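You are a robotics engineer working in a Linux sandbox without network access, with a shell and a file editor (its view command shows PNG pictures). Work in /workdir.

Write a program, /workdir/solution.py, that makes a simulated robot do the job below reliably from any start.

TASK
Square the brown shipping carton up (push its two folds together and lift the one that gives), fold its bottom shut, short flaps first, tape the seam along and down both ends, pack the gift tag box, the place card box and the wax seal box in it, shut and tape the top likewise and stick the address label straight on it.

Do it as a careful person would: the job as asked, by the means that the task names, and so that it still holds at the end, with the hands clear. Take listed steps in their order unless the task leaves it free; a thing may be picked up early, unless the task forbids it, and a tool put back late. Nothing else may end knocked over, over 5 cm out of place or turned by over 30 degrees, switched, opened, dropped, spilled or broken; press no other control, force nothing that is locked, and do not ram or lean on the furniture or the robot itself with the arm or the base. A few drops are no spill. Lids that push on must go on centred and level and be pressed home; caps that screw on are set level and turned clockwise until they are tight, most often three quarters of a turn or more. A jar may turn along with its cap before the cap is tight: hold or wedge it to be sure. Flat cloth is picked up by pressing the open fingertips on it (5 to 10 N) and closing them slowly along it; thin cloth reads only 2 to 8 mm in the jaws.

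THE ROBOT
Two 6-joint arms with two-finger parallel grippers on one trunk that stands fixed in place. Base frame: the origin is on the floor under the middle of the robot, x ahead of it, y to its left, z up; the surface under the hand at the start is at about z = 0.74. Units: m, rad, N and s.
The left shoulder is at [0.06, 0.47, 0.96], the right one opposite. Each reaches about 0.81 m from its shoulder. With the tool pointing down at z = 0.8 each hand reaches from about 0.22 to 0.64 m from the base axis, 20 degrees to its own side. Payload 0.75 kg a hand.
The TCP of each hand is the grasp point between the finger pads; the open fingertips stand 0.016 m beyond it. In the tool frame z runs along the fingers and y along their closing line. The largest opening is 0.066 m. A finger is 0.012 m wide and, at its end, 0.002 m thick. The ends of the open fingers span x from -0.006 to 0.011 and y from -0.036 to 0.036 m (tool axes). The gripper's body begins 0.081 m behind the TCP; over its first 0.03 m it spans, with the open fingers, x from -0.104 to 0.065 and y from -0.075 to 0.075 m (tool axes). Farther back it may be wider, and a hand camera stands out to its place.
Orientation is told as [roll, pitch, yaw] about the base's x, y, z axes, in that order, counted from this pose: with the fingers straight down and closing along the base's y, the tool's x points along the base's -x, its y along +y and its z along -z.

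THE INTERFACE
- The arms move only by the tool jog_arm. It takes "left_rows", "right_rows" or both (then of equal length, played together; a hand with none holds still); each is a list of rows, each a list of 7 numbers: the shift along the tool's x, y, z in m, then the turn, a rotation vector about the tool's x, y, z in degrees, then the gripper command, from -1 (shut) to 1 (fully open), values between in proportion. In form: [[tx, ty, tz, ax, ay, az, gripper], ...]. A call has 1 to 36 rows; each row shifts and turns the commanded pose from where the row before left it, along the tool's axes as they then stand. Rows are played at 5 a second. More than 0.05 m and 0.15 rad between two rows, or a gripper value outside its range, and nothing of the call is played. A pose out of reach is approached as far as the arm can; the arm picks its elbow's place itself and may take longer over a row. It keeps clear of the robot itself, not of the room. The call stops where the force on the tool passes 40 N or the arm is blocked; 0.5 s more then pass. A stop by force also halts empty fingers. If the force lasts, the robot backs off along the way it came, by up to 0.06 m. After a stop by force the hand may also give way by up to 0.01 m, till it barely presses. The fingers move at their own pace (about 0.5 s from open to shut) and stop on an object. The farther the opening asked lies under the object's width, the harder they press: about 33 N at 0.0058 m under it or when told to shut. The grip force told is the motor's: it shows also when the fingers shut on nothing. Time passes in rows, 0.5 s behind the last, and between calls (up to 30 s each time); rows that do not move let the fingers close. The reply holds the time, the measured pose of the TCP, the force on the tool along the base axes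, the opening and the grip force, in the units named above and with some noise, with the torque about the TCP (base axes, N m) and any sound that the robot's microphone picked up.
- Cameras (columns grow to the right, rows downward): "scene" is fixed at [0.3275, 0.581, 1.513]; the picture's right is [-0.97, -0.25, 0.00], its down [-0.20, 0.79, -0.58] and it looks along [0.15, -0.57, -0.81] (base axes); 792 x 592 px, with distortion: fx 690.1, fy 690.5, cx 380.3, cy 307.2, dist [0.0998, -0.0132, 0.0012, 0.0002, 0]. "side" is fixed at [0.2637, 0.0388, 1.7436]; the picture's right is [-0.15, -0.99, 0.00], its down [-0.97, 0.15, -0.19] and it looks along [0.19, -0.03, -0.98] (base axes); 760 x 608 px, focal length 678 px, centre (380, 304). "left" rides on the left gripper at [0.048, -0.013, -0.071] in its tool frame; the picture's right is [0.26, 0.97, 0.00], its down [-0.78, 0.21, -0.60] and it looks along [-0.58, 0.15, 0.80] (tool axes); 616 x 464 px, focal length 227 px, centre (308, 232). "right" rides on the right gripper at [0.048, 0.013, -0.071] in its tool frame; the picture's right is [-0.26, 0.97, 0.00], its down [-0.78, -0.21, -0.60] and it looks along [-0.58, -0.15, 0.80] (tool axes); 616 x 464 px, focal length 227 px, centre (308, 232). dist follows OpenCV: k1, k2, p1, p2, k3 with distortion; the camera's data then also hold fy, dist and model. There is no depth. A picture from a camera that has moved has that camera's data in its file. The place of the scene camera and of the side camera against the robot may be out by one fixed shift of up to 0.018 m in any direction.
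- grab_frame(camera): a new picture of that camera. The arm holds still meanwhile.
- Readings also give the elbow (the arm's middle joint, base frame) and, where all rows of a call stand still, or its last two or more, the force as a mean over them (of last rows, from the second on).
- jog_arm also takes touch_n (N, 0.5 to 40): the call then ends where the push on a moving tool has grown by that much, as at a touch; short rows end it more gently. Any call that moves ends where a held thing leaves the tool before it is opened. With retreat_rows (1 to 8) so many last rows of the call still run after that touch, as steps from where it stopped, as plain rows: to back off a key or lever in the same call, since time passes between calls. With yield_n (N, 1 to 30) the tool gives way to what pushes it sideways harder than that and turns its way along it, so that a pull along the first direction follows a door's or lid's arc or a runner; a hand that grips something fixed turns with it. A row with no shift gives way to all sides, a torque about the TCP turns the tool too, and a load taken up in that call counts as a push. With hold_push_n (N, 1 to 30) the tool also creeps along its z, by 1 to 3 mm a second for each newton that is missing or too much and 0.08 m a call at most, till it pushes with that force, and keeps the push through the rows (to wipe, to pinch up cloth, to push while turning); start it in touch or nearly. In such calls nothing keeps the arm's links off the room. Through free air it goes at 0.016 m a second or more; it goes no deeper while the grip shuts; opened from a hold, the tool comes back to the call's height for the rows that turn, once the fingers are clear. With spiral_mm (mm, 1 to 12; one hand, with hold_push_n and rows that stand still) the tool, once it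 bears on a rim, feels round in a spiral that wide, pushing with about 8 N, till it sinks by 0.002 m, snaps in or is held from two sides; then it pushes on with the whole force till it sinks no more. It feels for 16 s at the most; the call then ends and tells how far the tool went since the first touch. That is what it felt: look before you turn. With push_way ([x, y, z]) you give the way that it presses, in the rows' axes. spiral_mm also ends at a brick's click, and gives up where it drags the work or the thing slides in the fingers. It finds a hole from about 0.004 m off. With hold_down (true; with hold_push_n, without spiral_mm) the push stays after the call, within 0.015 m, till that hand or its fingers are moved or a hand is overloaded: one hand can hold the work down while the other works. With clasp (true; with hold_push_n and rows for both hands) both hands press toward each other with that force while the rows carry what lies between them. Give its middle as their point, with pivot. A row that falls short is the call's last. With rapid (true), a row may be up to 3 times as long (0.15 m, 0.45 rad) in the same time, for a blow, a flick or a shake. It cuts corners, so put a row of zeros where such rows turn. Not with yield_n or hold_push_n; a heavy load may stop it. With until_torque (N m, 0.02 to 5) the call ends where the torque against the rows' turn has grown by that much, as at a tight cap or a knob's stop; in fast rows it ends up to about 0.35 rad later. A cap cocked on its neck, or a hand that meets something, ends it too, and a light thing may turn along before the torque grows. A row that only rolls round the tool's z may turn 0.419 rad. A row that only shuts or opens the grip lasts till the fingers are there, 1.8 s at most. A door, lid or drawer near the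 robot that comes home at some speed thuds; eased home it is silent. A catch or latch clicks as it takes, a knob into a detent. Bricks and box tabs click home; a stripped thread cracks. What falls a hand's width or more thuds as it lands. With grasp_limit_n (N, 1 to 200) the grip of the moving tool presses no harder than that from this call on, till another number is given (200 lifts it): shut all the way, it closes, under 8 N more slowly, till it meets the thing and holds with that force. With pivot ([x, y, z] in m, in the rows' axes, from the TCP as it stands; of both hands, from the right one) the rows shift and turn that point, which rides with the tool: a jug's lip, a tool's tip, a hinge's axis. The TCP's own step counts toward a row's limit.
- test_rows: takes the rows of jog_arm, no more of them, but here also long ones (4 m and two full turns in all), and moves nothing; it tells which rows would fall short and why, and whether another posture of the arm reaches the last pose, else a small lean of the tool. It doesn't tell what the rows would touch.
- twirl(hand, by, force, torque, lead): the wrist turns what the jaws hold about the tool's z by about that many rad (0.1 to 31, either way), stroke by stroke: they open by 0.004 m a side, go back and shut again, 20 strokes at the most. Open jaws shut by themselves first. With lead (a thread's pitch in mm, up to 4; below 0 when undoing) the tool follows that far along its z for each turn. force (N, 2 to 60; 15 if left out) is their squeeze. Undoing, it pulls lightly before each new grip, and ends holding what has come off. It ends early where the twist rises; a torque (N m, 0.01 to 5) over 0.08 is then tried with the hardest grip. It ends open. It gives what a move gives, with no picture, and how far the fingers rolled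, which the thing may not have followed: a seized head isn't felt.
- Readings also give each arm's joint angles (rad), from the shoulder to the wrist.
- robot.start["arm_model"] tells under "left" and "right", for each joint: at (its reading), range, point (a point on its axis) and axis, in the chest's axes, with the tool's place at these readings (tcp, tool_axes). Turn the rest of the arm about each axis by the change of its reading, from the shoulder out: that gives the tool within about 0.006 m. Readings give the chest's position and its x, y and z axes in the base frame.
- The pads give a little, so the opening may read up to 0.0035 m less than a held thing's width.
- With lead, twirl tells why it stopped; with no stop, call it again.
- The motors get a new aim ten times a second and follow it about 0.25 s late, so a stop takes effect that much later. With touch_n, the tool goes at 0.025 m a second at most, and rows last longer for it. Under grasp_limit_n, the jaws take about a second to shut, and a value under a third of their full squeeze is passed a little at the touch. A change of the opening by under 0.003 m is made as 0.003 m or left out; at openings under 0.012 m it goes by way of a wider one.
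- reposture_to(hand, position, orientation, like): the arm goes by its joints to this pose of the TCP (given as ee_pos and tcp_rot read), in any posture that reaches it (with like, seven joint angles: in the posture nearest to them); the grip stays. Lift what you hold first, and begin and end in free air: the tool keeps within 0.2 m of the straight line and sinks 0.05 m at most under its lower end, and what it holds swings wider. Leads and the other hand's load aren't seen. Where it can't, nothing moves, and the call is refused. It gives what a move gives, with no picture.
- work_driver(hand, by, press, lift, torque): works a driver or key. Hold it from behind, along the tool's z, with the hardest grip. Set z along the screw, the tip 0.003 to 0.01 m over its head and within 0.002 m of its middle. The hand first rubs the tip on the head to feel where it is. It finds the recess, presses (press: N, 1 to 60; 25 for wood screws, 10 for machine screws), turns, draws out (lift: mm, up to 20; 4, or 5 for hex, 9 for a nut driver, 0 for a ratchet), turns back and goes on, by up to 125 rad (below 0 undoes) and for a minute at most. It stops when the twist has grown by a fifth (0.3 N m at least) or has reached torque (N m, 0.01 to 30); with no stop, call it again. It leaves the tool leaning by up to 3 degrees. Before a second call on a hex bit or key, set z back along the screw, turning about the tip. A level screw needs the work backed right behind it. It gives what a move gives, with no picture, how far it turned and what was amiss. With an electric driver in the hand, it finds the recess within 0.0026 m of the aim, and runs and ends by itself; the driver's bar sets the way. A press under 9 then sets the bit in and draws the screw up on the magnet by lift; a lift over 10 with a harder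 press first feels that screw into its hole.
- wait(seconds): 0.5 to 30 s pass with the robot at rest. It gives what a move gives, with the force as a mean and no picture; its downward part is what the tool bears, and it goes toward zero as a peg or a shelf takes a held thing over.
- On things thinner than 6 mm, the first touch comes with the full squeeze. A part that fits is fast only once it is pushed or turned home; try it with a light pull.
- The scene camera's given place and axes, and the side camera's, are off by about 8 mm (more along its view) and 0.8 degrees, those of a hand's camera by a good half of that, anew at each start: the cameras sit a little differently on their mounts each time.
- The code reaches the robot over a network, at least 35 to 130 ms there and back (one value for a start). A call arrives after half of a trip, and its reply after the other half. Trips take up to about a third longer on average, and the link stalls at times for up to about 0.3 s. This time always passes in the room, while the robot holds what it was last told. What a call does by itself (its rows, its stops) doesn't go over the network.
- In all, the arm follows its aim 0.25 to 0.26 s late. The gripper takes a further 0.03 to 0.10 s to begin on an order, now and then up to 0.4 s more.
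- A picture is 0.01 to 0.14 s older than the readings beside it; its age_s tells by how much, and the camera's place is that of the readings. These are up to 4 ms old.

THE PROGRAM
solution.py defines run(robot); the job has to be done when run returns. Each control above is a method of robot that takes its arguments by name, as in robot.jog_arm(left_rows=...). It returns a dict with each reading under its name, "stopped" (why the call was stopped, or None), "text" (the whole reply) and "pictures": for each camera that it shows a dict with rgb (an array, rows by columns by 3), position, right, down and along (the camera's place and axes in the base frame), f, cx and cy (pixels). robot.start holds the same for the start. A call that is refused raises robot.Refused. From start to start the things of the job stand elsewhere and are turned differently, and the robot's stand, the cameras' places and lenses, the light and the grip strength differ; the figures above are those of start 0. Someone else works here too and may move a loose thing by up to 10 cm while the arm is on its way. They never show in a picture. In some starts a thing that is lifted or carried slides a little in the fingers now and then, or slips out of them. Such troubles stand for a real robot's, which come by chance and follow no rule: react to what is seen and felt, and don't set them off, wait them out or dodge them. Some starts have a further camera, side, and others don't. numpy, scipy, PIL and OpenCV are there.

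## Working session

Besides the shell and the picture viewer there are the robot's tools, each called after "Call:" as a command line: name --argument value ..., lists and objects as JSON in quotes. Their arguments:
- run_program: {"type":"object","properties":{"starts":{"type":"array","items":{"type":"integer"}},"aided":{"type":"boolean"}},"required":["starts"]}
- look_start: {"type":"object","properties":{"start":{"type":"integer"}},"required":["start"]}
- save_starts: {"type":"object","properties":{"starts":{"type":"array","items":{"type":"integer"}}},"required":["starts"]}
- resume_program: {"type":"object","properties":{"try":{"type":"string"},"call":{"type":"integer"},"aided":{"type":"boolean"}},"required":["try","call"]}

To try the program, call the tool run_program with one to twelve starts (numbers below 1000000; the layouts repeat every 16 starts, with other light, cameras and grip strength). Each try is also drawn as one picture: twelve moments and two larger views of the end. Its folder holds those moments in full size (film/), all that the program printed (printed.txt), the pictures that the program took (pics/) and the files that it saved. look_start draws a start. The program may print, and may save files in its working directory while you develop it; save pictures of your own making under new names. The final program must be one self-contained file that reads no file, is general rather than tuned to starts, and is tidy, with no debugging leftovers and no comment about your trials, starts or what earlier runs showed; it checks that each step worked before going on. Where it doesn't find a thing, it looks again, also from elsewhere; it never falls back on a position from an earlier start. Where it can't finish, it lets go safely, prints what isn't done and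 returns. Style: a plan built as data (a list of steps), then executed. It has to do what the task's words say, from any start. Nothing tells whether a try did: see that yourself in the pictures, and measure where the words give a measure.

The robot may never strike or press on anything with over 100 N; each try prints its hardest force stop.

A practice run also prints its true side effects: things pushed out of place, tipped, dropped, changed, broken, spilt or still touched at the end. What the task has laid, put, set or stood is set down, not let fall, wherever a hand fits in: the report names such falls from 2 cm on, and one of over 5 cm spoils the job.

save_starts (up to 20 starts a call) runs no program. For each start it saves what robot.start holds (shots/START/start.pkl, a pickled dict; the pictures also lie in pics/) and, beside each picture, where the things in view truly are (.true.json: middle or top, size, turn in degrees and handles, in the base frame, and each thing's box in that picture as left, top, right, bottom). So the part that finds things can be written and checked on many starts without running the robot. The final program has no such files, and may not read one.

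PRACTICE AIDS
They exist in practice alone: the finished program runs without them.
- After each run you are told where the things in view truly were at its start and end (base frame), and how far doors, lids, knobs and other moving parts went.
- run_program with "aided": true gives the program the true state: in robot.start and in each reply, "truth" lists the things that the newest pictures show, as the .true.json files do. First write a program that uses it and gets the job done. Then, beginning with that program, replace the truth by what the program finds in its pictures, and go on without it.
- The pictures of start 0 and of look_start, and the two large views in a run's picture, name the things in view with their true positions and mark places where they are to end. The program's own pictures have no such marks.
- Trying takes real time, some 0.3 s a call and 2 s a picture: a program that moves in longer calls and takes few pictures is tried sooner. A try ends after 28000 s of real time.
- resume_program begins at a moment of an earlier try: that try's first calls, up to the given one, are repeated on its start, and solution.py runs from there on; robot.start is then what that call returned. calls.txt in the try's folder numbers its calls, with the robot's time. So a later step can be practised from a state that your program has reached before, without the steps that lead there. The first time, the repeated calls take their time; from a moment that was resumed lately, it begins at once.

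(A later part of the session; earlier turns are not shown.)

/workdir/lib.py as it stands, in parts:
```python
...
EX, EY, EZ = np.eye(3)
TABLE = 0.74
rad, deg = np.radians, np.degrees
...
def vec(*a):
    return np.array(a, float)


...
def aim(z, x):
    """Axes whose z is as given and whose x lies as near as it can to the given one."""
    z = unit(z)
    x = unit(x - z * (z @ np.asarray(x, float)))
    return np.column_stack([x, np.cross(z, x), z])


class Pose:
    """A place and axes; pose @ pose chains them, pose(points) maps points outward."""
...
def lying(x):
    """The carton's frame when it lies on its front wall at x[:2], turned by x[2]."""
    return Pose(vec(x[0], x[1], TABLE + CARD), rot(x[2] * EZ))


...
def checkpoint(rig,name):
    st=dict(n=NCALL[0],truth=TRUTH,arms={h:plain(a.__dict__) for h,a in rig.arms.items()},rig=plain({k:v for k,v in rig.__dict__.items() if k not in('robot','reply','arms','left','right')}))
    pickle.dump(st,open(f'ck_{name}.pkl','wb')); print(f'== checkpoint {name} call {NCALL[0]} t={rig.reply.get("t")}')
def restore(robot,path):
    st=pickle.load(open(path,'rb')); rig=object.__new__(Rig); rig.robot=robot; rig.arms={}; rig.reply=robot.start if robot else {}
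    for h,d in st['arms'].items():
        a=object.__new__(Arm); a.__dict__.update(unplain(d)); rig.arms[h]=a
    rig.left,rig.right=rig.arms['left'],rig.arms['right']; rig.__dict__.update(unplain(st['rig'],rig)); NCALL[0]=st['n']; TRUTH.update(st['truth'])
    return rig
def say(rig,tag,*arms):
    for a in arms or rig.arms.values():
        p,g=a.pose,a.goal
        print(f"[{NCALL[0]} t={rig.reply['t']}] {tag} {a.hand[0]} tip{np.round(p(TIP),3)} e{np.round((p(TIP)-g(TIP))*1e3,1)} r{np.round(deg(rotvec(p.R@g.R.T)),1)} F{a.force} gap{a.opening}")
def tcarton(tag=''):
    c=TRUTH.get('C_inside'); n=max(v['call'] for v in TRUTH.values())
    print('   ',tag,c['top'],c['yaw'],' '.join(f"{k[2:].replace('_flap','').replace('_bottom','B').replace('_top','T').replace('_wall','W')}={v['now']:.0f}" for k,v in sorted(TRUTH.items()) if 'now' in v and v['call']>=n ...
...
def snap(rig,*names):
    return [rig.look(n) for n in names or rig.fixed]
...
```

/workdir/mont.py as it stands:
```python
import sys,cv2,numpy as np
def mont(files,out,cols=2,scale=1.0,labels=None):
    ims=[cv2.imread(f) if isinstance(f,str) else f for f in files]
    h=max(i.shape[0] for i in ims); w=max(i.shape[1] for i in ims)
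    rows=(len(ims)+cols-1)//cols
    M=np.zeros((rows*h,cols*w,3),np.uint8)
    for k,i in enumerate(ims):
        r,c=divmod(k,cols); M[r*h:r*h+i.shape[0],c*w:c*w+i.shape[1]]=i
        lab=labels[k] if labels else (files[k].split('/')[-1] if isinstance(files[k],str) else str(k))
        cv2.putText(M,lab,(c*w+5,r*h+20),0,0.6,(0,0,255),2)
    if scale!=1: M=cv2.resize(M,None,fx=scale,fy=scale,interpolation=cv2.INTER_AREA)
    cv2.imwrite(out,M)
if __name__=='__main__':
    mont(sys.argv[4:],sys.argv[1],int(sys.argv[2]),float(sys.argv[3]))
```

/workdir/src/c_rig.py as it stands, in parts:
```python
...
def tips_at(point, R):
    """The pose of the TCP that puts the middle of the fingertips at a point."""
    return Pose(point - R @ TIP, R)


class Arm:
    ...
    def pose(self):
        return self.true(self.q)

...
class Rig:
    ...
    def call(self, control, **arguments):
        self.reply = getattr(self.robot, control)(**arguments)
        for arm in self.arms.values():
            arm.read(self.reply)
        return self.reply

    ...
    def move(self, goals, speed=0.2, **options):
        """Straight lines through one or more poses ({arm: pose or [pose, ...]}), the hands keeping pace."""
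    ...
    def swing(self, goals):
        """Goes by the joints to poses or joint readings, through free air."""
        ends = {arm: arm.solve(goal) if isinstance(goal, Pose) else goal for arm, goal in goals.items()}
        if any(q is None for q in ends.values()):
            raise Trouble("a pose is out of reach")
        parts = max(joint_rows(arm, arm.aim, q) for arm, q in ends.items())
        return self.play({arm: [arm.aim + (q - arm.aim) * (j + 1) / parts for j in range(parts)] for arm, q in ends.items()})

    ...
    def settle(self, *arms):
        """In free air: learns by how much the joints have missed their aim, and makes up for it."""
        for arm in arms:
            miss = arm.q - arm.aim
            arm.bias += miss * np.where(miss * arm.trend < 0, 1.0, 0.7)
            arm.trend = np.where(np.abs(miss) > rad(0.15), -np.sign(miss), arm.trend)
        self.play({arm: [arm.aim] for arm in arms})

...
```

```bash
cd /workdir; ./last
```

```text
## runs/012_start8
[31 t=36.2] above l tip[0.396 0.074 0.758] e[-1.6 -0.1 -2.4] r[-0.1  0.2 -0.2] F[ 8.  -9.5 -4.3] gap0.0529
[31 t=36.2] above r tip[ 0.45  -0.306  0.759] e[ 0.3 -0.  -1.1] r[ 0.2 -0.  -0.2] F[2.1 1.  3.1] gap0.0
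[32 t=37.4] down l tip[0.396 0.075 0.741] e[-1.2  0.7  3.4] r[0.1 0.2 0.2] F[-5.9  6.8 11.2] gap0.0526
[32 t=37.4] down r tip[ 0.45  -0.307  0.743] e[ 0.1 -0.9  0.7] r[ 0.1 -0.2 -0.3] F[0.7 0.6 3.4] gap0.0
     [0.383, -0.049, 0.818] -82.0 backB=0 backT=0 backW=178 frontB=0 frontT=0 leftB=0 leftT=0 leftW=2
[34 t=38.5] squeeze4 l tip[0.398 0.069 0.742] e[ 0.6 -2.   3.5] r[-0.4  0.1  0.4] F[-8.3 12.2  4.5] gap0.0529
[34 t=38.5] squeeze4 r tip[ 0.45  -0.295  0.743] e[1.1 2.1 1.1] r[ 0.3 -0.3 -0. ] F[-5.8 -5.1  3.3] gap0.0
    2.0 [0.383, -0.047, 0.819] -82.0 backB=0 backT=0 backW=178 frontB=0 frontT=0 leftB=0 leftT=0 leftW=2
[35 t=39.3] squeeze8 l tip[0.398 0.069 0.741] e[ 0.6 -2.1  3.4] r[-0.3  0.2  0.3] F[-4.1 11.7  4.2] gap0.0529
[35 t=39.3] squeeze8 r tip[ 0.451 -0.294  0.743] e[2.3 2.5 1. ] r[ 0.3 -0.3 -0.1] F[ -6.5 -10.2   3.1] gap0.0
    2.0 [0.384, -0.047, 0.818] -82.0 backB=0 backT=0 backW=178 frontB=0 frontT=0 leftB=0 leftT=0 leftW=2
[36 t=40.0] squeeze8 l tip[0.398 0.069 0.741] e[ 0.6 -2.2  3.4] r[-0.3  0.2  0.2] F[-4.  10.5  2.9] gap0.0529
[36 t=40.0] squeeze8 r tip[ 0.45  -0.294  0.75 ] e[0.9 2.  0.4] r[0.3 0.1 0.3] F[ 2.2 -5.5 -7. ] gap0.0
    2.0 [0.383, -0.046, 0.821] -82.0 backB=0 backT=0 backW=178 frontB=0 frontT=0 leftB=0 leftT=0 leftW=2
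[37 t=40.8] squeeze11 l tip[0.397 0.069 0.741] e[-0.3 -2.6  3.3] r[-0.3  0.2  0.2] F[-7.  17.2  4.4] gap0.0529
[37 t=40.8] squeeze11 r tip[ 0.45  -0.295  0.751] e[0.9 1.8 1.2] r[ 0.3 -0.1  0.2] F[ 6.1 -8.3 -5.7] gap0.0
    2.0 [0.383, -0.046, 0.821] -82.0 backB=0 backT=0 backW=178 frontB=0 frontT=0 leftB=0 leftT=0 leftW=2
[38 t=41.6] squeeze14 l tip[0.397 0.069 0.741] e[-0.5 -2.9  3.3] r[-0.2  0.2  0.2] F[-2.4 13.   3.8] gap0.0529
[38 t=41.6] squeeze14 r tip[ 0.45  -0.294  0.752] e[1.3 2.2 1.9] r[ 0.1 -0.1  0.2] F[  2.3 -11.9  -6.7] gap0.0
    2.0 [0.383, -0.046, 0.821] -82.0 backB=0 backT=0 backW=178 frontB=0 frontT=0 leftB=0 leftT=0 leftW=2
[39 t=42.7] squeeze17 l tip[0.397 0.069 0.741] e[-0.6 -3.   3.2] r[-0.2  0.2  0.2] F[ 0.6 10.9  5.1] gap0.0529
[39 t=42.7] squeeze17 r tip[ 0.45  -0.294  0.753] e[1.3 2.2 2.9] r[ 0.1 -0.1  0.7] F[  5.7 -14.5  -3.4] gap0.0
    2.0 [0.383, -0.046, 0.821] -82.0 backB=0 backT=0 backW=178 frontB=0 frontT=0 leftB=0 leftT=0 leftW=2
[40 t=43.5] squeeze20 l tip[0.397 0.069 0.741] e[-0.7 -2.9  3.2] r[-0.1  0.2  0.2] F[-4.9 20.6  2.8] gap0.0529
[40 t=43.5] squeeze20 r tip[ 0.45  -0.294  0.753] e[1.7 2.6 3. ] r[ 0.2 -0.2  0.6] F[  4.3 -16.1  -2.3] gap0.0
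    2.0 [0.383, -0.046, 0.821] -82.0 backB=0 backT=0 backW=178 frontB=0 frontT=0 leftB=0 leftT=0 leftW=2
[41 t=44.3] squeeze23 l tip[0.396 0.069 0.742] e[-1.4 -2.6  3.5] r[0.1 0.5 0.3] F[-5.  22.3  2. ] gap0.0529
[41 t=44.3] squeeze23 r tip[ 0.451 -0.293  0.754] e[1.9 3.2 3.4] r[ 0.2 -0.2  0.6] F[  2.4 -20.   -3.6] gap0.0
    2.0 [0.383, -0.045, 0.822] -81.0 backB=0 backT=0 backW=178 frontB=0 frontT=0 leftB=0 leftT=0 leftW=2
[42] STOP stopped in row 1 (right hand): the arm was blocked (hand on something outside); the commanded pose is now the 
[42]   >> ['stops so far: 1']
[42 t=45.3] squeeze26 l tip[0.396 0.07  0.742] e[0. 0. 0.] r[0. 0. 0.] F[ 0.5 -0.8 -0.3] gap0.0529
[42 t=45.3] squeeze26 r tip[ 0.451 -0.294  0.753] e[0. 0. 0.] r[0. 0. 0.] F[ 0.7  0.2 -1.1] gap0.0
    2.0 [0.384, -0.047, 0.818] -82.0 backB=0 backT=0 backW=178 frontB=0 frontT=0 leftB=0 leftT=0 leftW=2
[47]   >> ['stops so far: 1']
[47 t=46.8] lift8 l tip[0.362 0.033 0.744] e[-35.7 -38.2   6.2] r[-1.9 -0.2 -4.4] F[-0.4  0.  -3.8] gap0.0529
[47 t=46.8] lift8 r tip[ 0.428 -0.238  0.768] e[-20.2  57.7   9.9] r[ 2.4 -0.5  5.2] F[ 7.9  3.3 -5.8] gap0.0
    2.0 [0.388, -0.081, 0.818] -83.0 backB=0 backT=0 backW=178 frontB=0 frontT=0 leftB=0 leftT=0 leftW=2 rightB=-0 rightW=2
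[48]   >> ['stops so far: 1']
[48 t=47.8] lift12 l tip[0.371 0.039 0.745] e[-26.5 -32.7   6.5] r[-1.9 -0.6 -3.4] F[ 1.  -0.4 -4.1] gap0.0529
[48 t=47.8] lift12 r tip[ 0.432 -0.247  0.778] e[-16.3  46.5   9.4] r[ 2.  -0.3  4. ] F[ 5.7  2.5 -6.8] gap0.0
    2.0 [0.388, -0.081, 0.818] -83.0 backB=0 backT=0 backW=178 frontB=0 frontT=0 leftB=0 leftT=0 leftW=2 rightB=-0 rightW=2
[49]   >> ['stops so far: 1']
[49 t=48.9] lift20 l tip[0.381 0.046 0.745] e[-16.3 -25.3   6.6] r[-1.7 -0.8 -2.3] F[ 3.6 -4.6 -2.9] gap0.0529
[49 t=48.9] lift20 r tip[ 0.437 -0.254  0.798] e[-10.2  33.9  10.2] r[ 1.5 -0.8  3.1] F[ 1.4 -0.1 -6.8] gap0.0
    2.0 [0.388, -0.081, 0.818] -83.0 backB=0 backT=0 backW=178 frontB=0 frontT=0 leftB=0 leftT=0 leftW=2 rightB=-0 rightW=2
[50]   >> ['stops so far: 1']
[50 t=50.3] lift30 l tip[0.393 0.058 0.744] e[ -4.5 -13.4   5.8] r[-1.2 -0.8 -1.1] F[ 3.2 -3.7 -2.6] gap0.0529
[50 t=50.3] lift30 r tip[ 0.445 -0.261  0.821] e[-0.7 15.9  9.3] r[ 1.1 -1.1  0.9] F[ 1.1  0.2 -5. ] gap0.0
    2.0 [0.388, -0.081, 0.818] -83.0 backB=0 backT=0 backW=178 frontB=0 frontT=0 leftB=0 leftT=0 leftW=2 rightB=-0 rightW=2
[51]   >> ['stops so far: 1']
[51 t=51.6] lift40 l tip[0.393 0.059 0.743] e[ -5.1 -12.2   5. ] r[-1.1 -0.7 -1.1] F[ 5.1 -6.7 -2. ] gap0.0529
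[51 t=51.6] lift40 r tip[ 0.444 -0.249  0.844] e[-0.1 13.6 10.7] r[ 1.2 -1.6  0.9] F[ 2.8  0.7 -6.5] gap0.0
    2.0 [0.388, -0.081, 0.818] -83.0 backB=0 backT=0 backW=178 frontB=0 leftB=0 leftT=0 leftW=2 rightB=-0 rightW=2
== checkpoint sq call 53 t=51.6
[54]   >> ['stops so far: 1']
[54 t=53.3] off l tip[0.402 0.07  0.742] e[ 4.4 -1.9  4.4] r[-0.7 -0.7 -0.1] F[ 3.3 -2.9 -1.1] gap0.0529
[54 t=53.3] off r tip[ 0.456 -0.323  0.842] e[ 4.1 -1.1  8.7] r[ 0.4 -1.1 -0.1] F[ 9.   1.  -3.9] gap0.0
    2.0 [0.388, -0.081, 0.818] -83.0 backB=0 backT=0 backW=178 frontB=0 frontT=0 leftB=0 leftT=0 leftW=2 rightB=-0 rightW=2
[55]   >> ['stops so far: 1']
    2.0 [0.388, -0.081, 0.818] -83.0 backT=0 backW=178 frontB=0 frontT=0 leftB=0 leftT=0 leftW=2 rightB=-0 rightW=2
033_side.png 043_scene.png 044_right.png 045_left.png 046_side.png 052_scene.png 053_side.png 
```

```bash
cd /workdir; cat > t.py <<'EOF'
from lib import *
rig=restore(None,'runs/012_start8/ck_sq.pkl')
for k,v in TRUTH.items():
    if k.startswith('C'): print(k,{a:b for a,b in v.items() if a not in('name','call')})
a=cv2.imread('runs/010_start8/im/040_left.png'); b=cv2.imread('runs/011_start8/im/042_left.png'); c=cv2.imread('runs/011_start8/im/041_right.png'); d=cv2.imread('runs/010_start8/im/041_right.png')
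from mont import mont
def z(im,x,y,w=200,h=150): return cv2.resize(im[y:y+h,x:x+w],None,fx=4,fy=4,interpolation=cv2.INTER_CUBIC)
cv2.imwrite('v/a.png',np.vstack([np.hstack([z(a,100,50),z(a,340,110)]),np.hstack([z(b,160,100),z(d,260,0)])]))
EOF
python3 t.py
```

```text
C {'centre': [0.428, -0.076, 0.742], 'size': [0.21, 0.091, 0.004], 'yaw': -83.0, 'tilt': 0, 'foot_top_z': [0.74, 0.743]}
C_inside {'top': [0.388, -0.081, 0.818], 'size': [0.198, 0.138], 'yaw': -83.0}
C_left_bottom_flap {'centre': [0.345, -0.056, 0.748], 'handles': [[0.318, -0.083, 0.749]], 'moves': 'turns', 'axis': [0.13, -0.99, 0.03], 'pivot': [0.382, -0.051, 0.748], 'now': 0.0, 'shut_open': [90.0, 0.0]}
C_left_wall {'centre': [0.424, -0.046, 0.748], 'moves': 'turns', 'axis': [-0.99, -0.13, 0.0], 'pivot': [0.433, -0.12, 0.749], 'now': 2.0, 'shut_open': [90.0, 0.0]}
C_front_bottom_flap {'centre': [0.345, -0.086, 0.742], 'handles': [[0.311, -0.056, 0.742]], 'moves': 'turns', 'axis': [-0.13, 0.99, 0.0], 'pivot': [0.382, -0.081, 0.742], 'now': 0.0, 'shut_open': [90.0, 0.0]}
C_back_bottom_flap {'centre': [0.364, -0.235, 0.751], 'handles': [[0.338, -0.272, 0.751]], 'moves': 'turns', 'axis': [0.13, -0.99, 0.0], 'pivot': [0.402, -0.23, 0.751], 'now': 0.0, 'shut_open': [90.0, 0.0]}
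C_left_top_flap {'centre': [0.503, -0.035, 0.748], 'handles': [[0.533, -0.032, 0.748]], 'moves': 'turns', 'axis': [-0.13, 0.99, -0.03], 'pivot': [0.465, -0.04, 0.748], 'now': 0.0, 'shut_open': [90.0, 0.0]}
C_back_wall {'centre': [0.447, -0.224, 0.751], 'moves': 'turns', 'axis': [-0.99, -0.13, 0.0], 'pivot': [0.46, -0.328, 0.749], 'now': 178.0, 'shut_open': [90.0, 0.0]}
C_front_top_flap {'centre': [0.511, -0.065, 0.742], 'handles': [[0.54, -0.061, 0.742]], 'moves': 'turns', 'axis': [0.13, -0.99, 0.0], 'pivot': [0.473, -0.07, 0.742], 'now': 0.2, 'shut_open': [90.0, 0.0]}
C_back_top_flap {'centre': [0.53, -0.213, 0.751], 'handles': [[0.56, -0.21, 0.751]], 'moves': 'turns', 'axis': [-0.13, 0.99, 0.0], 'pivot': [0.492, -0.218, 0.751], 'now': 0.0, 'shut_open': [90.0, 0.0]}
C_right_wall {'centre': [0.451, -0.254, 0.744], 'moves': 'turns', 'axis': [-0.99, -0.13, 0.0], 'pivot': [0.441, -0.18, 0.743], 'now': 2.0, 'shut_open': [90.0, 0.0]}
C_right_bottom_flap {'centre': [0.371, -0.264, 0.744], 'handles': [[0.339, -0.244, 0.744]], 'moves': 'turns', 'axis': [-0.13, 0.99, -0.03], 'pivot': [0.409, -0.259, 0.744], 'now': -0.0, 'shut_open': [90.0, 0.0]}
```

View /workdir/v/a.png

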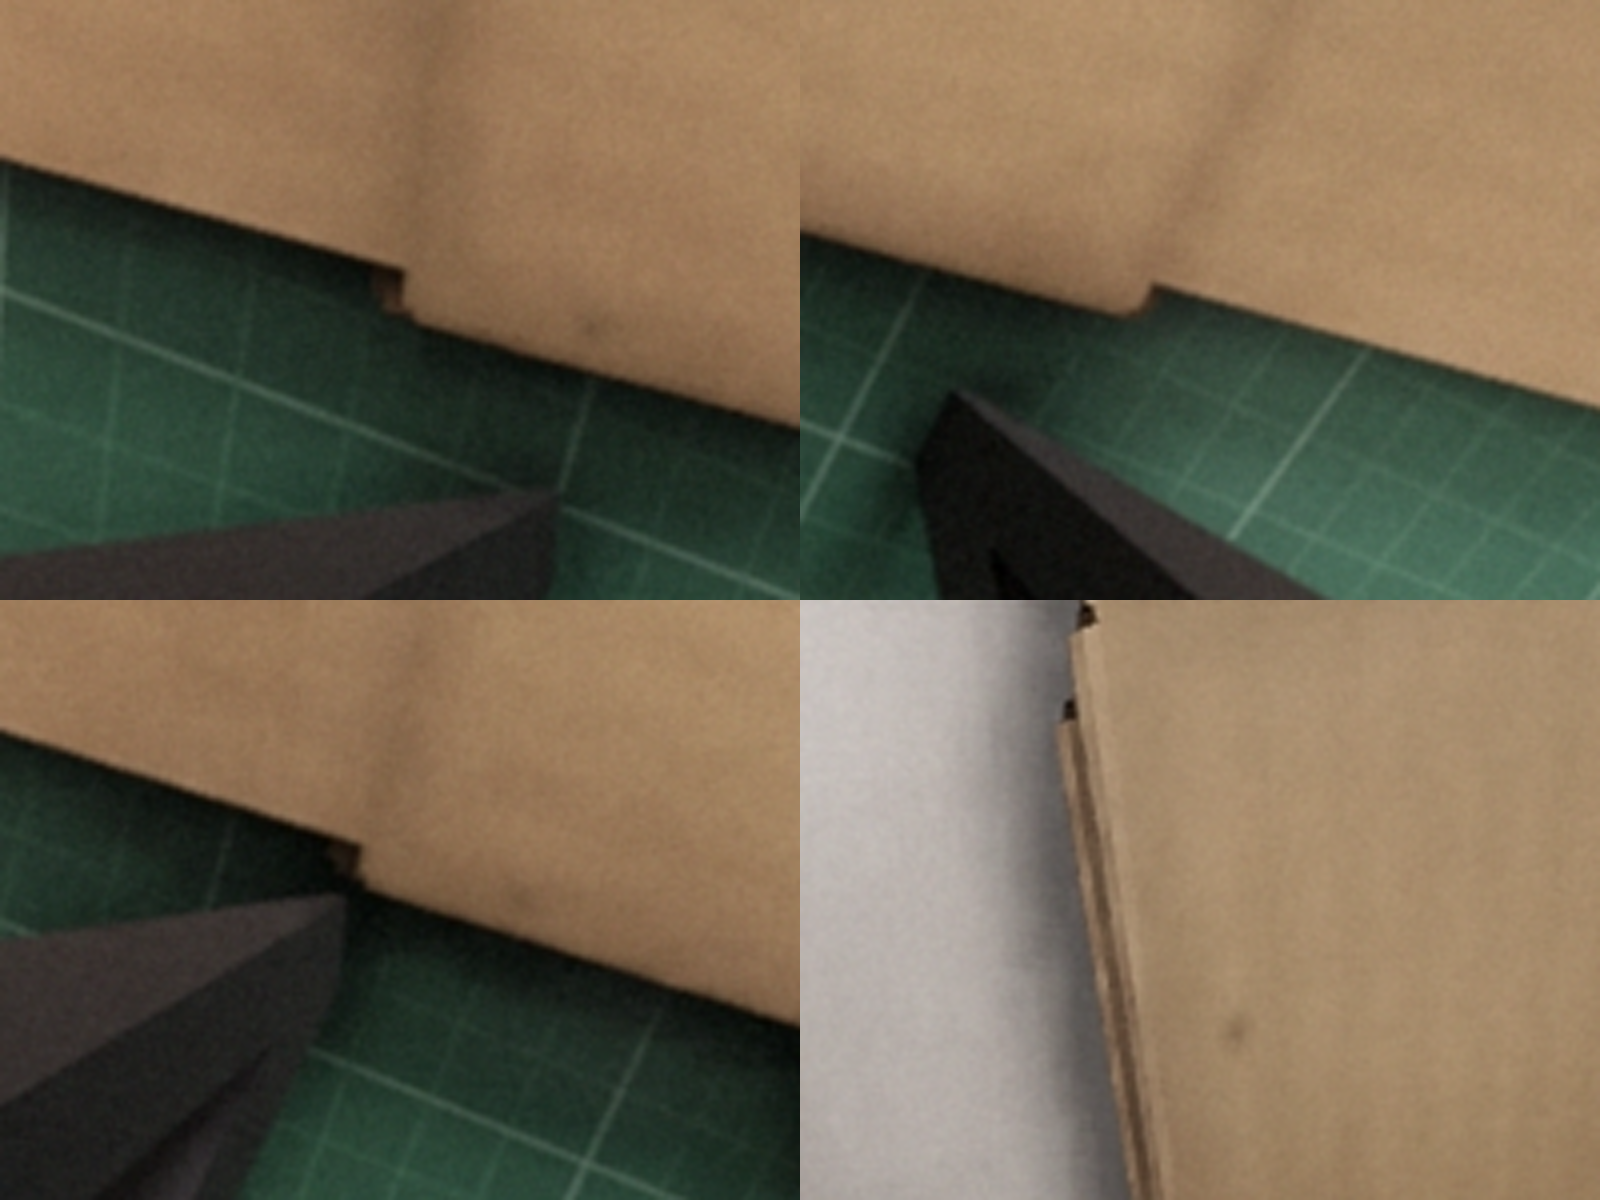

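```bash
cd /workdir
cat > e.py <<'EOF'
RESUME='/workdir/runs/008_start8/ck_cal.pkl'
def main(rig):
    L,R=rig.left,rig.right
    C=lying(rig.flat); u,v=C.R[:,0],C.R[:,1]; o=vec(*C.p[:2],TABLE)
    def tilt(d,t): return d*np.sin(rad(t))-EZ*np.cos(rad(t))
    def edge(p,R): return Pose(p-R@vec(0.009,0,0.016),R)
    RL=aim(tilt(u,17),u)
    def RR(t): return aim(tilt(-u,t),-u)
    pl=o-0.112*u; pr=o+0.262*u
    L.grip=0.5; R.grip=-1
    rig.swing({L:edge(pl+0.08*EZ,RL),R:edge(pr+0.08*EZ,RR(20))})
    rig.move({L:edge(pl+0.02*EZ,RL),R:edge(pr+0.02*EZ,RR(20))}); rig.settle(L,R); say(rig,'above')
    rig.move({L:edge(pl+0.000*EZ,RL),R:edge(pr+0.000*EZ,RR(20))},0.05); say(rig,'down'); snap(rig,'side'); tcarton()
    zr=R.pose((0.009,0,0.016))[2]-0.01*np.sin(rad(20)); print('table',zr,L.pose((0.009,0,0.016))[2]-0.01*np.sin(rad(17)))
    def th(): return TRUTH['C_left_wall']['now']
    GL=edge(o-0.105*u+0.001*EZ,RL)
    for h in (0.0095,0.007,0.0115):
        def arc(t): return vec(*o[:2],zr)+(0.105+0.15*np.cos(rad(t)))*u+(0.15*np.sin(rad(t))-0.0052+h)*EZ
        L.push=R.push=np.zeros(3)
        rig.move({R:edge(arc(2)+0.008*u,RR(20))},0.05); rig.settle(R)
        for F,t in ((3,2),(7,2),(10,3),(13,3),(16,3),(19,3),(22,3)):
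            L.push=F*u; R.push=-F*u
            rig.move({R:edge(arc(t),RR(20)),L:GL},0.04); print(h,F,th(),R.pose((0.009,0,0.016))[2]-zr,L.pose((0.009,0,0.016))[2],TRUTH['C_inside']['top'])
            if th()>2.5: break
        snap(rig,'right','left','side')
        if th()>2.5: break
    for F,t in ((F,6),(F*0.8,12),(F*0.5,20),(6,30),(5,40)):
        L.push=F*u; R.push=-F*u
        rig.move({R:edge(arc(t),RR(20+t*0.2)),L:GL},0.04); say(rig,f'lift{t}'); tcarton(th())
    snap(rig,'scene','side')
    checkpoint(rig,'sq')
    L.push=R.push=np.zeros(3)
    rig.move({R:R.goal+0.06*u,L:GL},0.1); say(rig,'off'); tcarton(th()); rig.call('wait',seconds=3); tcarton(th())
EOF
./mk e.py
```

```text
(no output)
```

Call:
resume_program --try "008_start8" --call 28 --aided true

```text
start 8: the program ran to its end; ended at 70 s after 50 calls; force stops 0; side effects: none; picture: runs/013_start8/film.png
truly, at the start (base frame, m): gift tag box middle [0.448, -0.432, 0.764], turned -111.0 degrees; brown shipping carton inside top [0.383, -0.049, 0.818], turned -82.0 degrees; place card box middle [0.387, -0.563, 0.763], turned -111.0 degrees; wax seal box middle [0.343, -0.469, 0.766], turned -111.0 degrees; address label middle [0.301, 0.236, 0.815], turned -111.0 degrees; brown shipping carton left bottom flap middle [0.339, -0.024, 0.748], turned to 0.0 degrees (shut 90.0, open 0.0); brown shipping carton left wall middle [0.418, -0.013, 0.748], turned to 2.0 degrees (shut 90.0, open 0.0); brown shipping carton front bottom flap middle [0.339, -0.055, 0.742], turned to 0.0 degrees (shut 90.0, open 0.0); brown shipping carton back bottom flap middle [0.36, -0.203, 0.751], turned to 0.0 degrees (shut 90.0, open 0.0); brown shipping carton left top flap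 middle [0.497, -0.002, 0.748], turned to 0.0 degrees (shut 90.0, open 0.0); brown shipping carton back wall middle [0.443, -0.192, 0.751], turned to 178.0 degrees (shut 90.0, open 0.0); brown shipping carton front top flap middle [0.505, -0.032, 0.742], turned to 0.0 degrees (shut 90.0, open 0.0); label feeder middle [0.343, 0.22, 0.777], turned -111.0 degrees; order board middle [0.393, -0.491, 0.744], turned -111.0 degrees; brown shipping carton back top flap middle [0.526, -0.18, 0.751], turned to 0.0 degrees (shut 90.0, open 0.0); red tape gun middle [0.516, 0.278, 0.769], turned -88.0 degrees
truly, at the end (base frame, m): brown shipping carton middle [0.54, -0.108, 0.742], turned -112.0 degrees; gift tag box middle [0.448, -0.433, 0.764], turned -111.0 degrees; brown shipping carton inside top [0.503, -0.093, 0.818], turned -112.0 degrees; place card box middle [0.387, -0.565, 0.763], turned -111.0 degrees; wax seal box middle [0.342, -0.471, 0.766], turned -111.0 degrees; address label middle [0.301, 0.236, 0.815], turned -111.0 degrees; brown shipping carton left bottom flap middle [0.477, -0.05, 0.748], turned to 0.0 degrees (shut 90.0, open 0.0); brown shipping carton back wall middle [0.484, -0.247, 0.751], turned to 178.0 degrees (shut 90.0, open 0.0); brown shipping carton back top flap middle [0.561, -0.279, 0.751], turned to 0.0 degrees (shut 90.0, open 0.0); brown shipping carton front bottom flap middle [0.462, -0.077, 0.742], turned to 0.0 degrees (shut 90.0, open 0.0); label feeder middle [0.343, 0.22, 0.777], turned -111.0 degrees; brown shipping carton back bottom flap middle [0.406, -0.216, 0.751], turned to -0.1 degrees (shut 90.0, open 0.0); order board middle [0.393, -0.492, 0.744], turned -111.0 degrees; brown shipping carton left wall middle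 [0.551, -0.08, 0.748], turned to 2.0 degrees (shut 90.0, open 0.0); red tape gun middle [0.516, 0.278, 0.769], turned -88.0 degrees; brown shipping carton left top flap middle [0.625, -0.11, 0.748], turned to 0.0 degrees (shut 90.0, open 0.0)
truly, parts that move: brown shipping carton left bottom flap turns from 90 (shut) to 0 (open) degrees: 0 at the start, 0 to 0 on the way, 0 at the end; brown shipping carton left wall turns from 90 (shut) to 0 (open) degrees: 2 at the start, 2 to 2 on the way, 2 at the end; brown shipping carton front bottom flap turns from 90 (shut) to 0 (open) degrees: 0 at the start, 0 to 0 on the way, 0 at the end; brown shipping carton back bottom flap turns from 90 (shut) to 0 (open) degrees: 0 at the start, -0.1 to 0 on the way, -0.1 at the end; brown shipping carton left top flap turns from 90 (shut) to 0 (open) degrees: 0 at the start, 0 to 0 on the way, 0 at the end; brown shipping carton back wall turns from 90 (shut) to 0 (open) degrees: 178 at the start, 178 to 178 on the way, 178 at the end; brown shipping carton front top flap turns from 90 (shut) to 0 (open) degrees: 0 at the start, 0 to 0 on the way, 0 at the end; brown shipping carton back top flap turns from 90 (shut) to 0 (open) degrees: 0 at the start, 0 to 0 on the way, 0 at the end
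```

```bash
cd /workdir; ./last
```

```text
## runs/013_start8
[31 t=36.4] above l tip[0.397 0.075 0.758] e[-0.1 -0.5 -0.7] r[ 0.  -0.2 -0.3] F[-6.9  6.6  2.7] gap0.05
[31 t=36.4] above r tip[ 0.449 -0.305  0.757] e[-0.6 -0.7 -1.7] r[-0.1  0.   0.3] F[-1.8  0.4  2.6] gap0.0
[32 t=37.4] down l tip[0.4   0.073 0.742] e[ 2.4 -1.9  3.7] r[ 0.  -0.3  0.4] F[-7.9  8.5  8. ] gap0.0497
[32 t=37.4] down r tip[ 0.449 -0.305  0.741] e[-0.6 -0.4  3.2] r[ 0.1 -0.1  0.1] F[-8.7 -2.4 11.2] gap0.0
     [0.383, -0.049, 0.818] -82.0 backB=0 backT=0 backW=178 frontB=0 frontT=0 leftB=0 leftT=0 leftW=2
table 0.739739337631093 0.7407886742657941
0.0095 3 2.0 0.011834492474252167 0.7438152307518793 [0.383, -0.047, 0.818]
0.0095 7 2.0 0.012321544653373095 0.7436656516829034 [0.384, -0.048, 0.818]
0.0095 10 2.0 0.01612094263525532 0.7457505731878886 [0.381, -0.06, 0.819]
0.0095 13 2.0 0.016754416597168365 0.7470111816508548 [0.38, -0.072, 0.818]
0.0095 16 2.0 0.01706126737016256 0.748445935186519 [0.38, -0.073, 0.818]
0.0095 19 2.0 0.018021947663881432 0.748778649025548 [0.38, -0.075, 0.818]
0.0095 22 2.0 0.018321889541702552 0.7497565988284727 [0.378, -0.078, 0.818]
0.007 3 2.0 0.011474243822488628 0.7460680602700156 [0.424, -0.107, 0.822]
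0.007 7 2.0 0.011452560164382675 0.7452974676708274 [0.425, -0.105, 0.822]
0.007 10 2.0 0.012436318095935595 0.7455163871120672 [0.428, -0.089, 0.822]
0.007 13 2.0 0.012539801197421041 0.7457312940745515 [0.428, -0.086, 0.822]
0.007 16 2.0 0.013471098419793881 0.7461178846141746 [0.43, -0.082, 0.822]
0.007 19 2.0 0.014026079554732451 0.7468154445672187 [0.432, -0.078, 0.821]
0.007 22 2.0 0.014540403973696048 0.7479691033258891 [0.429, -0.079, 0.821]
0.0115 3 2.0 0.012338360622444089 0.7467742184337229 [0.469, -0.118, 0.822]
0.0115 7 2.0 0.012666344068009039 0.7467409940355458 [0.474, -0.11, 0.822]
0.0115 10 2.0 0.0129851096539918 0.7467028061430425 [0.479, -0.107, 0.822]
0.0115 13 2.0 0.013529583405462842 0.7467028165119122 [0.482, -0.105, 0.822]
0.0115 16 2.0 0.013730487387555668 0.7468212356890145 [0.489, -0.101, 0.822]
0.0115 19 2.0 0.0144704204012861 0.7477757098247878 [0.494, -0.098, 0.821]
0.0115 22 2.0 0.014995495015931004 0.748272894136949 [0.501, -0.094, 0.82]
[70 t=60.0] lift6 l tip[0.369 0.032 0.747] e[-29.2 -36.1   7.5] r[-1.4 -0.3 -3.6] F[-2.3  3.5 -1.3] gap0.05
[70 t=60.0] lift6 r tip[ 0.432 -0.268  0.755] e[-17.   28.8  -4.9] r[1.2 1.2 4.7] F[ 3.7  2.2 -5.6] gap0.0
    2.0 [0.503, -0.093, 0.818] -112.0 backB=-0 backT=0 backW=178 frontB=0 frontT=0 leftB=0 leftT=0 leftW=2
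[71 t=60.9] lift12 l tip[0.376 0.037 0.747] e[-22.4 -31.    7.5] r[-1.4 -0.3 -3. ] F[-2.   2.4 -2. ] gap0.05
[71 t=60.9] lift12 r tip[ 0.436 -0.276  0.769] e[-12.1  18.4  -6. ] r[0.8 0.9 3.9] F[ 5.2  1.4 -6.2] gap0.0
    2.0 [0.503, -0.093, 0.818] -112.0 backB=-0 backT=0 backW=178 frontB=0 frontT=0 leftB=0 leftT=0 leftW=2
[72 t=62.1] lift20 l tip[0.386 0.046 0.747] e[-11.9 -22.7   7.1] r[-1.2 -0.5 -2. ] F[ 3.4 -4.5  0.7] gap0.05
[72 t=62.1] lift20 r tip[ 0.444 -0.286  0.791] e[-3.5  2.4 -4.8] r[0.6 0.7 1.6] F[ 1.5  0.4 -5. ] gap0.0
    2.0 [0.503, -0.093, 0.818] -112.0 backB=-0 backT=0 backW=178 frontB=0 frontT=0 leftB=0 leftT=0 leftW=2
[73 t=63.5] lift30 l tip[0.394 0.053 0.746] e[ -3.7 -15.    6.6] r[-0.9 -0.7 -1. ] F[ 0.5 -0.3  2.4] gap0.05
[73 t=63.5] lift30 r tip[ 0.448 -0.288  0.813] e[  2.4 -10.5  -5.6] r[0.2 0.5 0.4] F[ 1.8  0.1 -6.7] gap0.0
    2.0 [0.503, -0.093, 0.818] -112.0 backB=-0 backT=0 backW=178 frontB=0 frontT=0 leftB=0 leftT=0 leftW=2
[74 t=64.8] lift40 l tip[0.395 0.055 0.745] e[ -2.8 -13.6   5.9] r[-0.8 -0.7 -1. ] F[ 1.  -2.   1.5] gap0.05
[74 t=64.8] lift40 r tip[ 0.448 -0.275  0.836] e[  3.5 -12.9  -4.4] r[0.1 0.2 0.2] F[ 2.6 -0.1 -5.8] gap0.0
    2.0 [0.503, -0.093, 0.818] -112.0 backB=-0 backT=0 backW=178 frontB=0 frontT=0 leftB=0 leftT=0 leftW=2
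== checkpoint sq call 76 t=64.8
[77 t=66.3] off l tip[0.403 0.064 0.744] e[ 4.6 -4.2  4.3] r[-0.5 -0.4 -0. ] F[ 0.4 -0.9  0.9] gap0.05
[77 t=66.3] off r tip[ 0.455 -0.347  0.833] e[  3.  -25.2  -7.1] r[-0.1  0.6 -0.8] F[-3.2  0.2 -2.5] gap0.0
    2.0 [0.503, -0.093, 0.818] -112.0 backB=-0 backT=0 backW=178 frontB=0 frontT=0 leftB=0 leftT=0 leftW=2
    2.0 [0.503, -0.093, 0.818] -112.0 backB=-0 backT=0 backW=178 frontB=0 leftB=0 leftT=0 leftW=2
033_side.png 043_right.png 044_left.png 045_side.png 055_right.png 056_left.png 057_side.png 067_right.png 068_left.png 069_side.png 075_scene.png 076_side.png 
```

```bash
cd /workdir; cat > e.py <<'EOF'
RESUME='/workdir/runs/008_start8/ck_cal.pkl'
def main(rig):
    L,R=rig.left,rig.right
    C=lying(rig.flat); u,v=C.R[:,0],C.R[:,1]; o=vec(*C.p[:2],TABLE)
    def tilt(d,t): return d*np.sin(rad(t))-EZ*np.cos(rad(t))
    E=vec(0.009,0,0.016)
    def edge(p,R): return Pose(p-R@E,R)
    RL=aim(tilt(u,17),u)
    def RR(t): return aim(tilt(-u,t),-u)
    pl=o-0.110*u; pr=o+0.260*u
    L.grip=0.5; R.grip=-1
    rig.swing({L:edge(pl+0.08*EZ,RL),R:edge(pr+0.08*EZ,RR(20))})
    rig.move({L:edge(pl+0.02*EZ,RL),R:edge(pr+0.02*EZ,RR(20))}); rig.settle(L,R); say(rig,'above')
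    rig.move({L:edge(pl+0.000*EZ,RL),R:edge(pr+0.000*EZ,RR(20))},0.05); say(rig,'down'); snap(rig,'side'); tcarton()
    zr=R.pose(E)[2]-0.01*np.sin(rad(20)); print('table',zr,L.pose(E)[2]-0.01*np.sin(rad(17)))
    def th(): return TRUTH['C_left_wall']['now']
    GL=edge(o-0.105*u+0.000*EZ,RL)
    for h in (0.009,0.007):
        def arc(t): return vec(*o[:2],zr)+(0.105+0.15*np.cos(rad(t)))*u+(0.15*np.sin(rad(t))-0.0052+h)*EZ
        dz=0
        for k in range(5):
            rig.move({R:edge(arc(2)+0.003*u+dz*EZ,RR(20))},0.05); e=R.pose(E)[2]-zr-h; print('h err',e)
            if abs(e)<0.0007: break
            dz-=e*0.8
        for F,t in ((3,2),(6,2),(9,2.5),(12,2.5),(15,2.5),(18,2.5),(21,2.5)):
            L.push=F*u; R.push=-F*u
            rig.move({R:edge(arc(t)+dz*EZ,RR(20)),L:GL},0.04); print(h,F,th(),R.pose(E)-arc(2),R.pose(E)[2]-zr,L.pose(E)[2],TRUTH['C_inside']['top'])
            if th()>2.5: break
        snap(rig,'right','left','side')
        if th()>2.5: break
        L.push=R.push=np.zeros(3)
        rig.move({R:edge(arc(2)+0.003*u,RR(20)),L:GL},0.05)
    for F,t in ((F,6),(F*0.8,12),(F*0.5,20),(5,30),(4,40)):
        L.push=F*u; R.push=-F*u
        rig.move({R:edge(arc(t),RR(20+t*0.2)),L:GL},0.04); say(rig,f'lift{t}'); tcarton(th())
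        if th()<2.5: return
    snap(rig,'scene','side')
    checkpoint(rig,'sq')
    L.push=R.push=np.zeros(3)
    rig.move({R:R.goal+0.06*u,L:GL},0.1); say(rig,'off'); tcarton(th()); rig.call('wait',seconds=3); tcarton(th())
EOF
./mk e.py
```

```text
(no output)
```

Call:
resume_program --try "008_start8" --call 28 --aided true

```text
start 8: the program ran to its end; ended at 58 s after 37 calls; force stops 0; side effects: order left is still touched; picture: runs/014_start8/film.png
truly, at the start (base frame, m): gift tag box middle [0.448, -0.432, 0.764], turned -111.0 degrees; brown shipping carton inside top [0.383, -0.049, 0.818], turned -82.0 degrees; place card box middle [0.387, -0.563, 0.763], turned -111.0 degrees; wax seal box middle [0.343, -0.469, 0.766], turned -111.0 degrees; address label middle [0.301, 0.236, 0.815], turned -111.0 degrees; brown shipping carton left bottom flap middle [0.339, -0.024, 0.748], turned to 0.0 degrees (shut 90.0, open 0.0); brown shipping carton left wall middle [0.418, -0.013, 0.748], turned to 2.0 degrees (shut 90.0, open 0.0); brown shipping carton front bottom flap middle [0.339, -0.055, 0.742], turned to 0.0 degrees (shut 90.0, open 0.0); brown shipping carton back bottom flap middle [0.36, -0.203, 0.751], turned to 0.0 degrees (shut 90.0, open 0.0); brown shipping carton left top flap middle [0.497, -0.002, 0.748], turned to 0.0 degrees (shut 90.0, open 0.0); brown shipping carton back wall middle [0.443, -0.192, 0.751], turned to 178.0 degrees (shut 90.0, open 0.0); brown shipping carton front top flap middle [0.505, -0.032, 0.742], turned to 0.0 degrees (shut 90.0, open 0.0); label feeder middle [0.343, 0.22, 0.777], turned -111.0 degrees; order board middle [0.393, -0.491, 0.744], turned -111.0 degrees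; brown shipping carton back top flap middle [0.526, -0.18, 0.751], turned to 0.0 degrees (shut 90.0, open 0.0); red tape gun middle [0.516, 0.278, 0.769], turned -88.0 degrees
truly, at the end (base frame, m): brown shipping carton middle [0.422, -0.071, 0.742], turned -79.0 degrees; gift tag box middle [0.448, -0.432, 0.764], turned -111.0 degrees; brown shipping carton inside top [0.384, -0.079, 0.819], turned -79.0 degrees; place card box middle [0.387, -0.564, 0.763], turned -111.0 degrees; wax seal box middle [0.342, -0.47, 0.766], turned -111.0 degrees; address label middle [0.301, 0.236, 0.815], turned -111.0 degrees; brown shipping carton back wall middle [0.452, -0.218, 0.751], turned to 178.0 degrees (shut 90.0, open 0.0); brown shipping carton back bottom flap middle [0.37, -0.234, 0.751], turned to 0.0 degrees (shut 90.0, open 0.0); brown shipping carton left wall middle [0.417, -0.041, 0.748], turned to 2.0 degrees (shut 90.0, open 0.0); brown shipping carton left bottom flap middle [0.338, -0.057, 0.748], turned to 0.0 degrees (shut 90.0, open 0.0); brown shipping carton back top flap middle [0.534, -0.201, 0.751], turned to 0.0 degrees (shut 90.0, open 0.0); brown shipping carton left top flap middle [0.495, -0.026, 0.748], turned to 0.0 degrees (shut 90.0, open 0.0); brown shipping carton front bottom flap middle [0.34, -0.088, 0.742], turned to 0.0 degrees (shut 90.0, open 0.0); brown shipping carton front top flap middle [0.505, -0.055, 0.742], turned to -0.0 degrees (shut 90.0, open 0.0); label feeder middle [0.343, 0.22, 0.777], turned -111.0 degrees; order board middle [0.393, -0.491, 0.744], turned -111.0 degrees
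truly, parts that move: brown shipping carton left bottom flap turns from 90 (shut) to 0 (open) degrees: 0 at the start, 0 to 0 on the way, 0 at the end; brown shipping carton left wall turns from 90 (shut) to 0 (open) degrees: 2 at the start, 2 to 2 on the way, 2 at the end; brown shipping carton front bottom flap turns from 90 (shut) to 0 (open) degrees: 0 at the start, 0 to 0 on the way, 0 at the end; brown shipping carton back bottom flap turns from 90 (shut) to 0 (open) degrees: 0 at the start, 0 to 0 on the way, 0 at the end; brown shipping carton left top flap turns from 90 (shut) to 0 (open) degrees: 0 at the start, 0 to 0 on the way, 0 at the end; brown shipping carton back wall turns from 90 (shut) to 0 (open) degrees: 178 at the start, 178 to 178 on the way, 178 at the end; brown shipping carton front top flap turns from 90 (shut) to 0 (open) degrees: 0 at the start, 0 to 0.1 on the way, -0 at the end; brown shipping carton back top flap turns from 90 (shut) to 0 (open) degrees: 0 at the start, 0 to 0 on the way, 0 at the end
```

```bash
cd /workdir; ./last
```

```text
## runs/014_start8
[31 t=36.3] above l tip[0.398 0.073 0.758] e[ 0.2 -0.4 -0.1] r[0.  0.2 0.5] F[-6.5  7.   1.6] gap0.05
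[31 t=36.3] above r tip[ 0.451 -0.302  0.759] e[1.8 0.2 0.8] r[-0.2  0.   0. ] F[-6.8 -1.3  2.4] gap0.0
[32 t=37.3] down l tip[0.4   0.072 0.743] e[ 2.1 -1.8  4. ] r[-0.2 -0.1  0.6] F[-7.   8.  10.2] gap0.0497
[32 t=37.3] down r tip[ 0.455 -0.301  0.742] e[5.2 1.2 3.7] r[ 0.2 -0.8 -0.2] F[-0.1 -1.5  3.9] gap0.0
     [0.383, -0.049, 0.818] -82.0 backB=0 backT=0 backW=178 frontB=0 frontT=0 leftB=0 leftT=0 leftW=2
table 0.7402557101594359 0.7410695697676318
h err 0.0023052902088214287
h err 0.0014076810302566887
h err -0.0007602933581463047
h err -0.00037487366589027647
0.009 3 2.0 [ 0.0035  0.     -0.0005] 0.008516382485553864 0.7438085110197958 [0.384, -0.048, 0.818]
0.009 6 2.0 [ 0.004   0.0001 -0.0004] 0.008611749542916991 0.7439067090289508 [0.384, -0.048, 0.819]
0.009 9 2.0 [0.0047 0.0002 0.002 ] 0.011078243299131318 0.7437962361693956 [0.384, -0.048, 0.819]
0.009 12 2.0 [0.0048 0.0003 0.0023] 0.011374412173517756 0.7437960450723863 [0.384, -0.048, 0.819]
0.009 15 2.0 [0.0052 0.0005 0.0025] 0.011574647536220284 0.7436204316675289 [0.384, -0.048, 0.818]
0.009 18 2.0 [0.0055 0.0006 0.0026] 0.011664726721463126 0.7435893699027774 [0.384, -0.048, 0.819]
0.009 21 2.0 [-0.0168  0.0551  0.0083] 0.017356360307904106 0.7489229203594266 [0.368, -0.094, 0.818]
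h err 0.004197152360615914
h err 0.003909442148308912
h err 0.0037210057104514254
h err 0.00374199456372793
h err 0.0035435239219116016
0.007 3 2.0 [0.0106 0.0017 0.0036] 0.010615944178763548 0.7436368706662554 [0.374, -0.1, 0.822]
0.007 6 2.0 [0.0121 0.0033 0.0037] 0.010747241838137134 0.7439511636106462 [0.375, -0.098, 0.822]
0.007 9 2.0 [0.0118 0.01   0.0043] 0.011314655985038224 0.7441282977441523 [0.374, -0.092, 0.822]
0.007 12 2.0 [0.0089 0.0183 0.0043] 0.01130347360458861 0.7444180531314641 [0.371, -0.084, 0.822]
0.007 15 2.0 [0.0081 0.0215 0.0048] 0.011839301337571051 0.7444354872497299 [0.371, -0.084, 0.822]
0.007 18 2.0 [0.0071 0.0246 0.005 ] 0.012035726633639499 0.7444011491247463 [0.371, -0.084, 0.822]
0.007 21 2.0 [0.0056 0.0295 0.0054] 0.012454392939258763 0.7443603858008224 [0.371, -0.084, 0.822]
[65 t=58.3] lift6 l tip[0.374 0.039 0.744] e[-24.3 -29.1   5.1] r[-1.2 -0.2 -3.5] F[-1.4  1.9  0. ] gap0.05
[65 t=58.3] lift6 r tip[ 0.427 -0.247  0.759] e[-21.7  49.3   3.3] r[1.6 0.7 5.4] F[ 7.4  2.9 -6.1] gap0.0
    2.0 [0.384, -0.079, 0.819] -79.0 backB=0 backT=0 backW=178 frontB=0 frontT=-0 leftB=0 leftT=0 leftW=2
033_side.png 045_right.png 046_left.png 047_side.png 061_right.png 062_left.png 063_side.png 
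```

```bash
cd /workdir
cat > e.py <<'EOF'
RESUME='/workdir/runs/008_start8/ck_cal.pkl'
def main(rig):
    L,R=rig.left,rig.right
    C=lying(rig.flat); u,v=C.R[:,0],C.R[:,1]; o=vec(*C.p[:2],TABLE)
    def tilt(d,t): return d*np.sin(rad(t))-EZ*np.cos(rad(t))
    def at(p,R,E): return Pose(p-R@E,R)
    EP,EM=vec(0.009,0,0.016),vec(-0.001,0,0.016)
    RL=aim(tilt(v,32),-v)
    def RR(t): return aim(tilt(-u,t),-v)
    pl=o+0.025*u-0.14*v; pr=o+0.265*u-0.02*v
    L.grip=-0.5; R.grip=-1
    rig.swing({L:at(pl+0.08*EZ,RL,EP),R:tips_at(pr+0.08*EZ,RR(28))})
    rig.move({L:at(pl+0.02*EZ,RL,EP),R:tips_at(pr+0.02*EZ,RR(28))}); rig.settle(L,R); say(rig,'above')
    rig.move({L:at(pl-0.001*EZ,RL,EP),R:tips_at(pr+0.001*EZ,RR(28))},0.05); say(rig,'down'); snap(rig,'left','side'); tcarton()
    def th(): return TRUTH['C_left_wall']['now']
    L.push=2*v
    rig.move({L:at(pl+0.018*v-0.001*EZ,RL,EP)},0.02); say(rig,'wedge',L); print(L.pose(EP)[2],(L.pose(EM)-o)@v); snap(rig,'left','side'); tcarton()
    def arc(t,r=0.146): return o+(0.107+r*np.cos(rad(t)))*u+(r*np.sin(rad(t))-0.003)*EZ-0.02*v
    for t in (2,6,12,20,30,45):
        rig.move({R:tips_at(arc(t),RR(28+t*0.2))},0.04); say(rig,f'lift{t}',R); tcarton(th())
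        if t in (12,45): snap(rig,'left','scene','side')
    checkpoint(rig,'sq')
    rig.move({R:R.goal+0.06*u},0.1); say(rig,'off',R); tcarton(th()); rig.call('wait',seconds=3); tcarton(th())
EOF
./mk e.py
```

```text
(no output)
```

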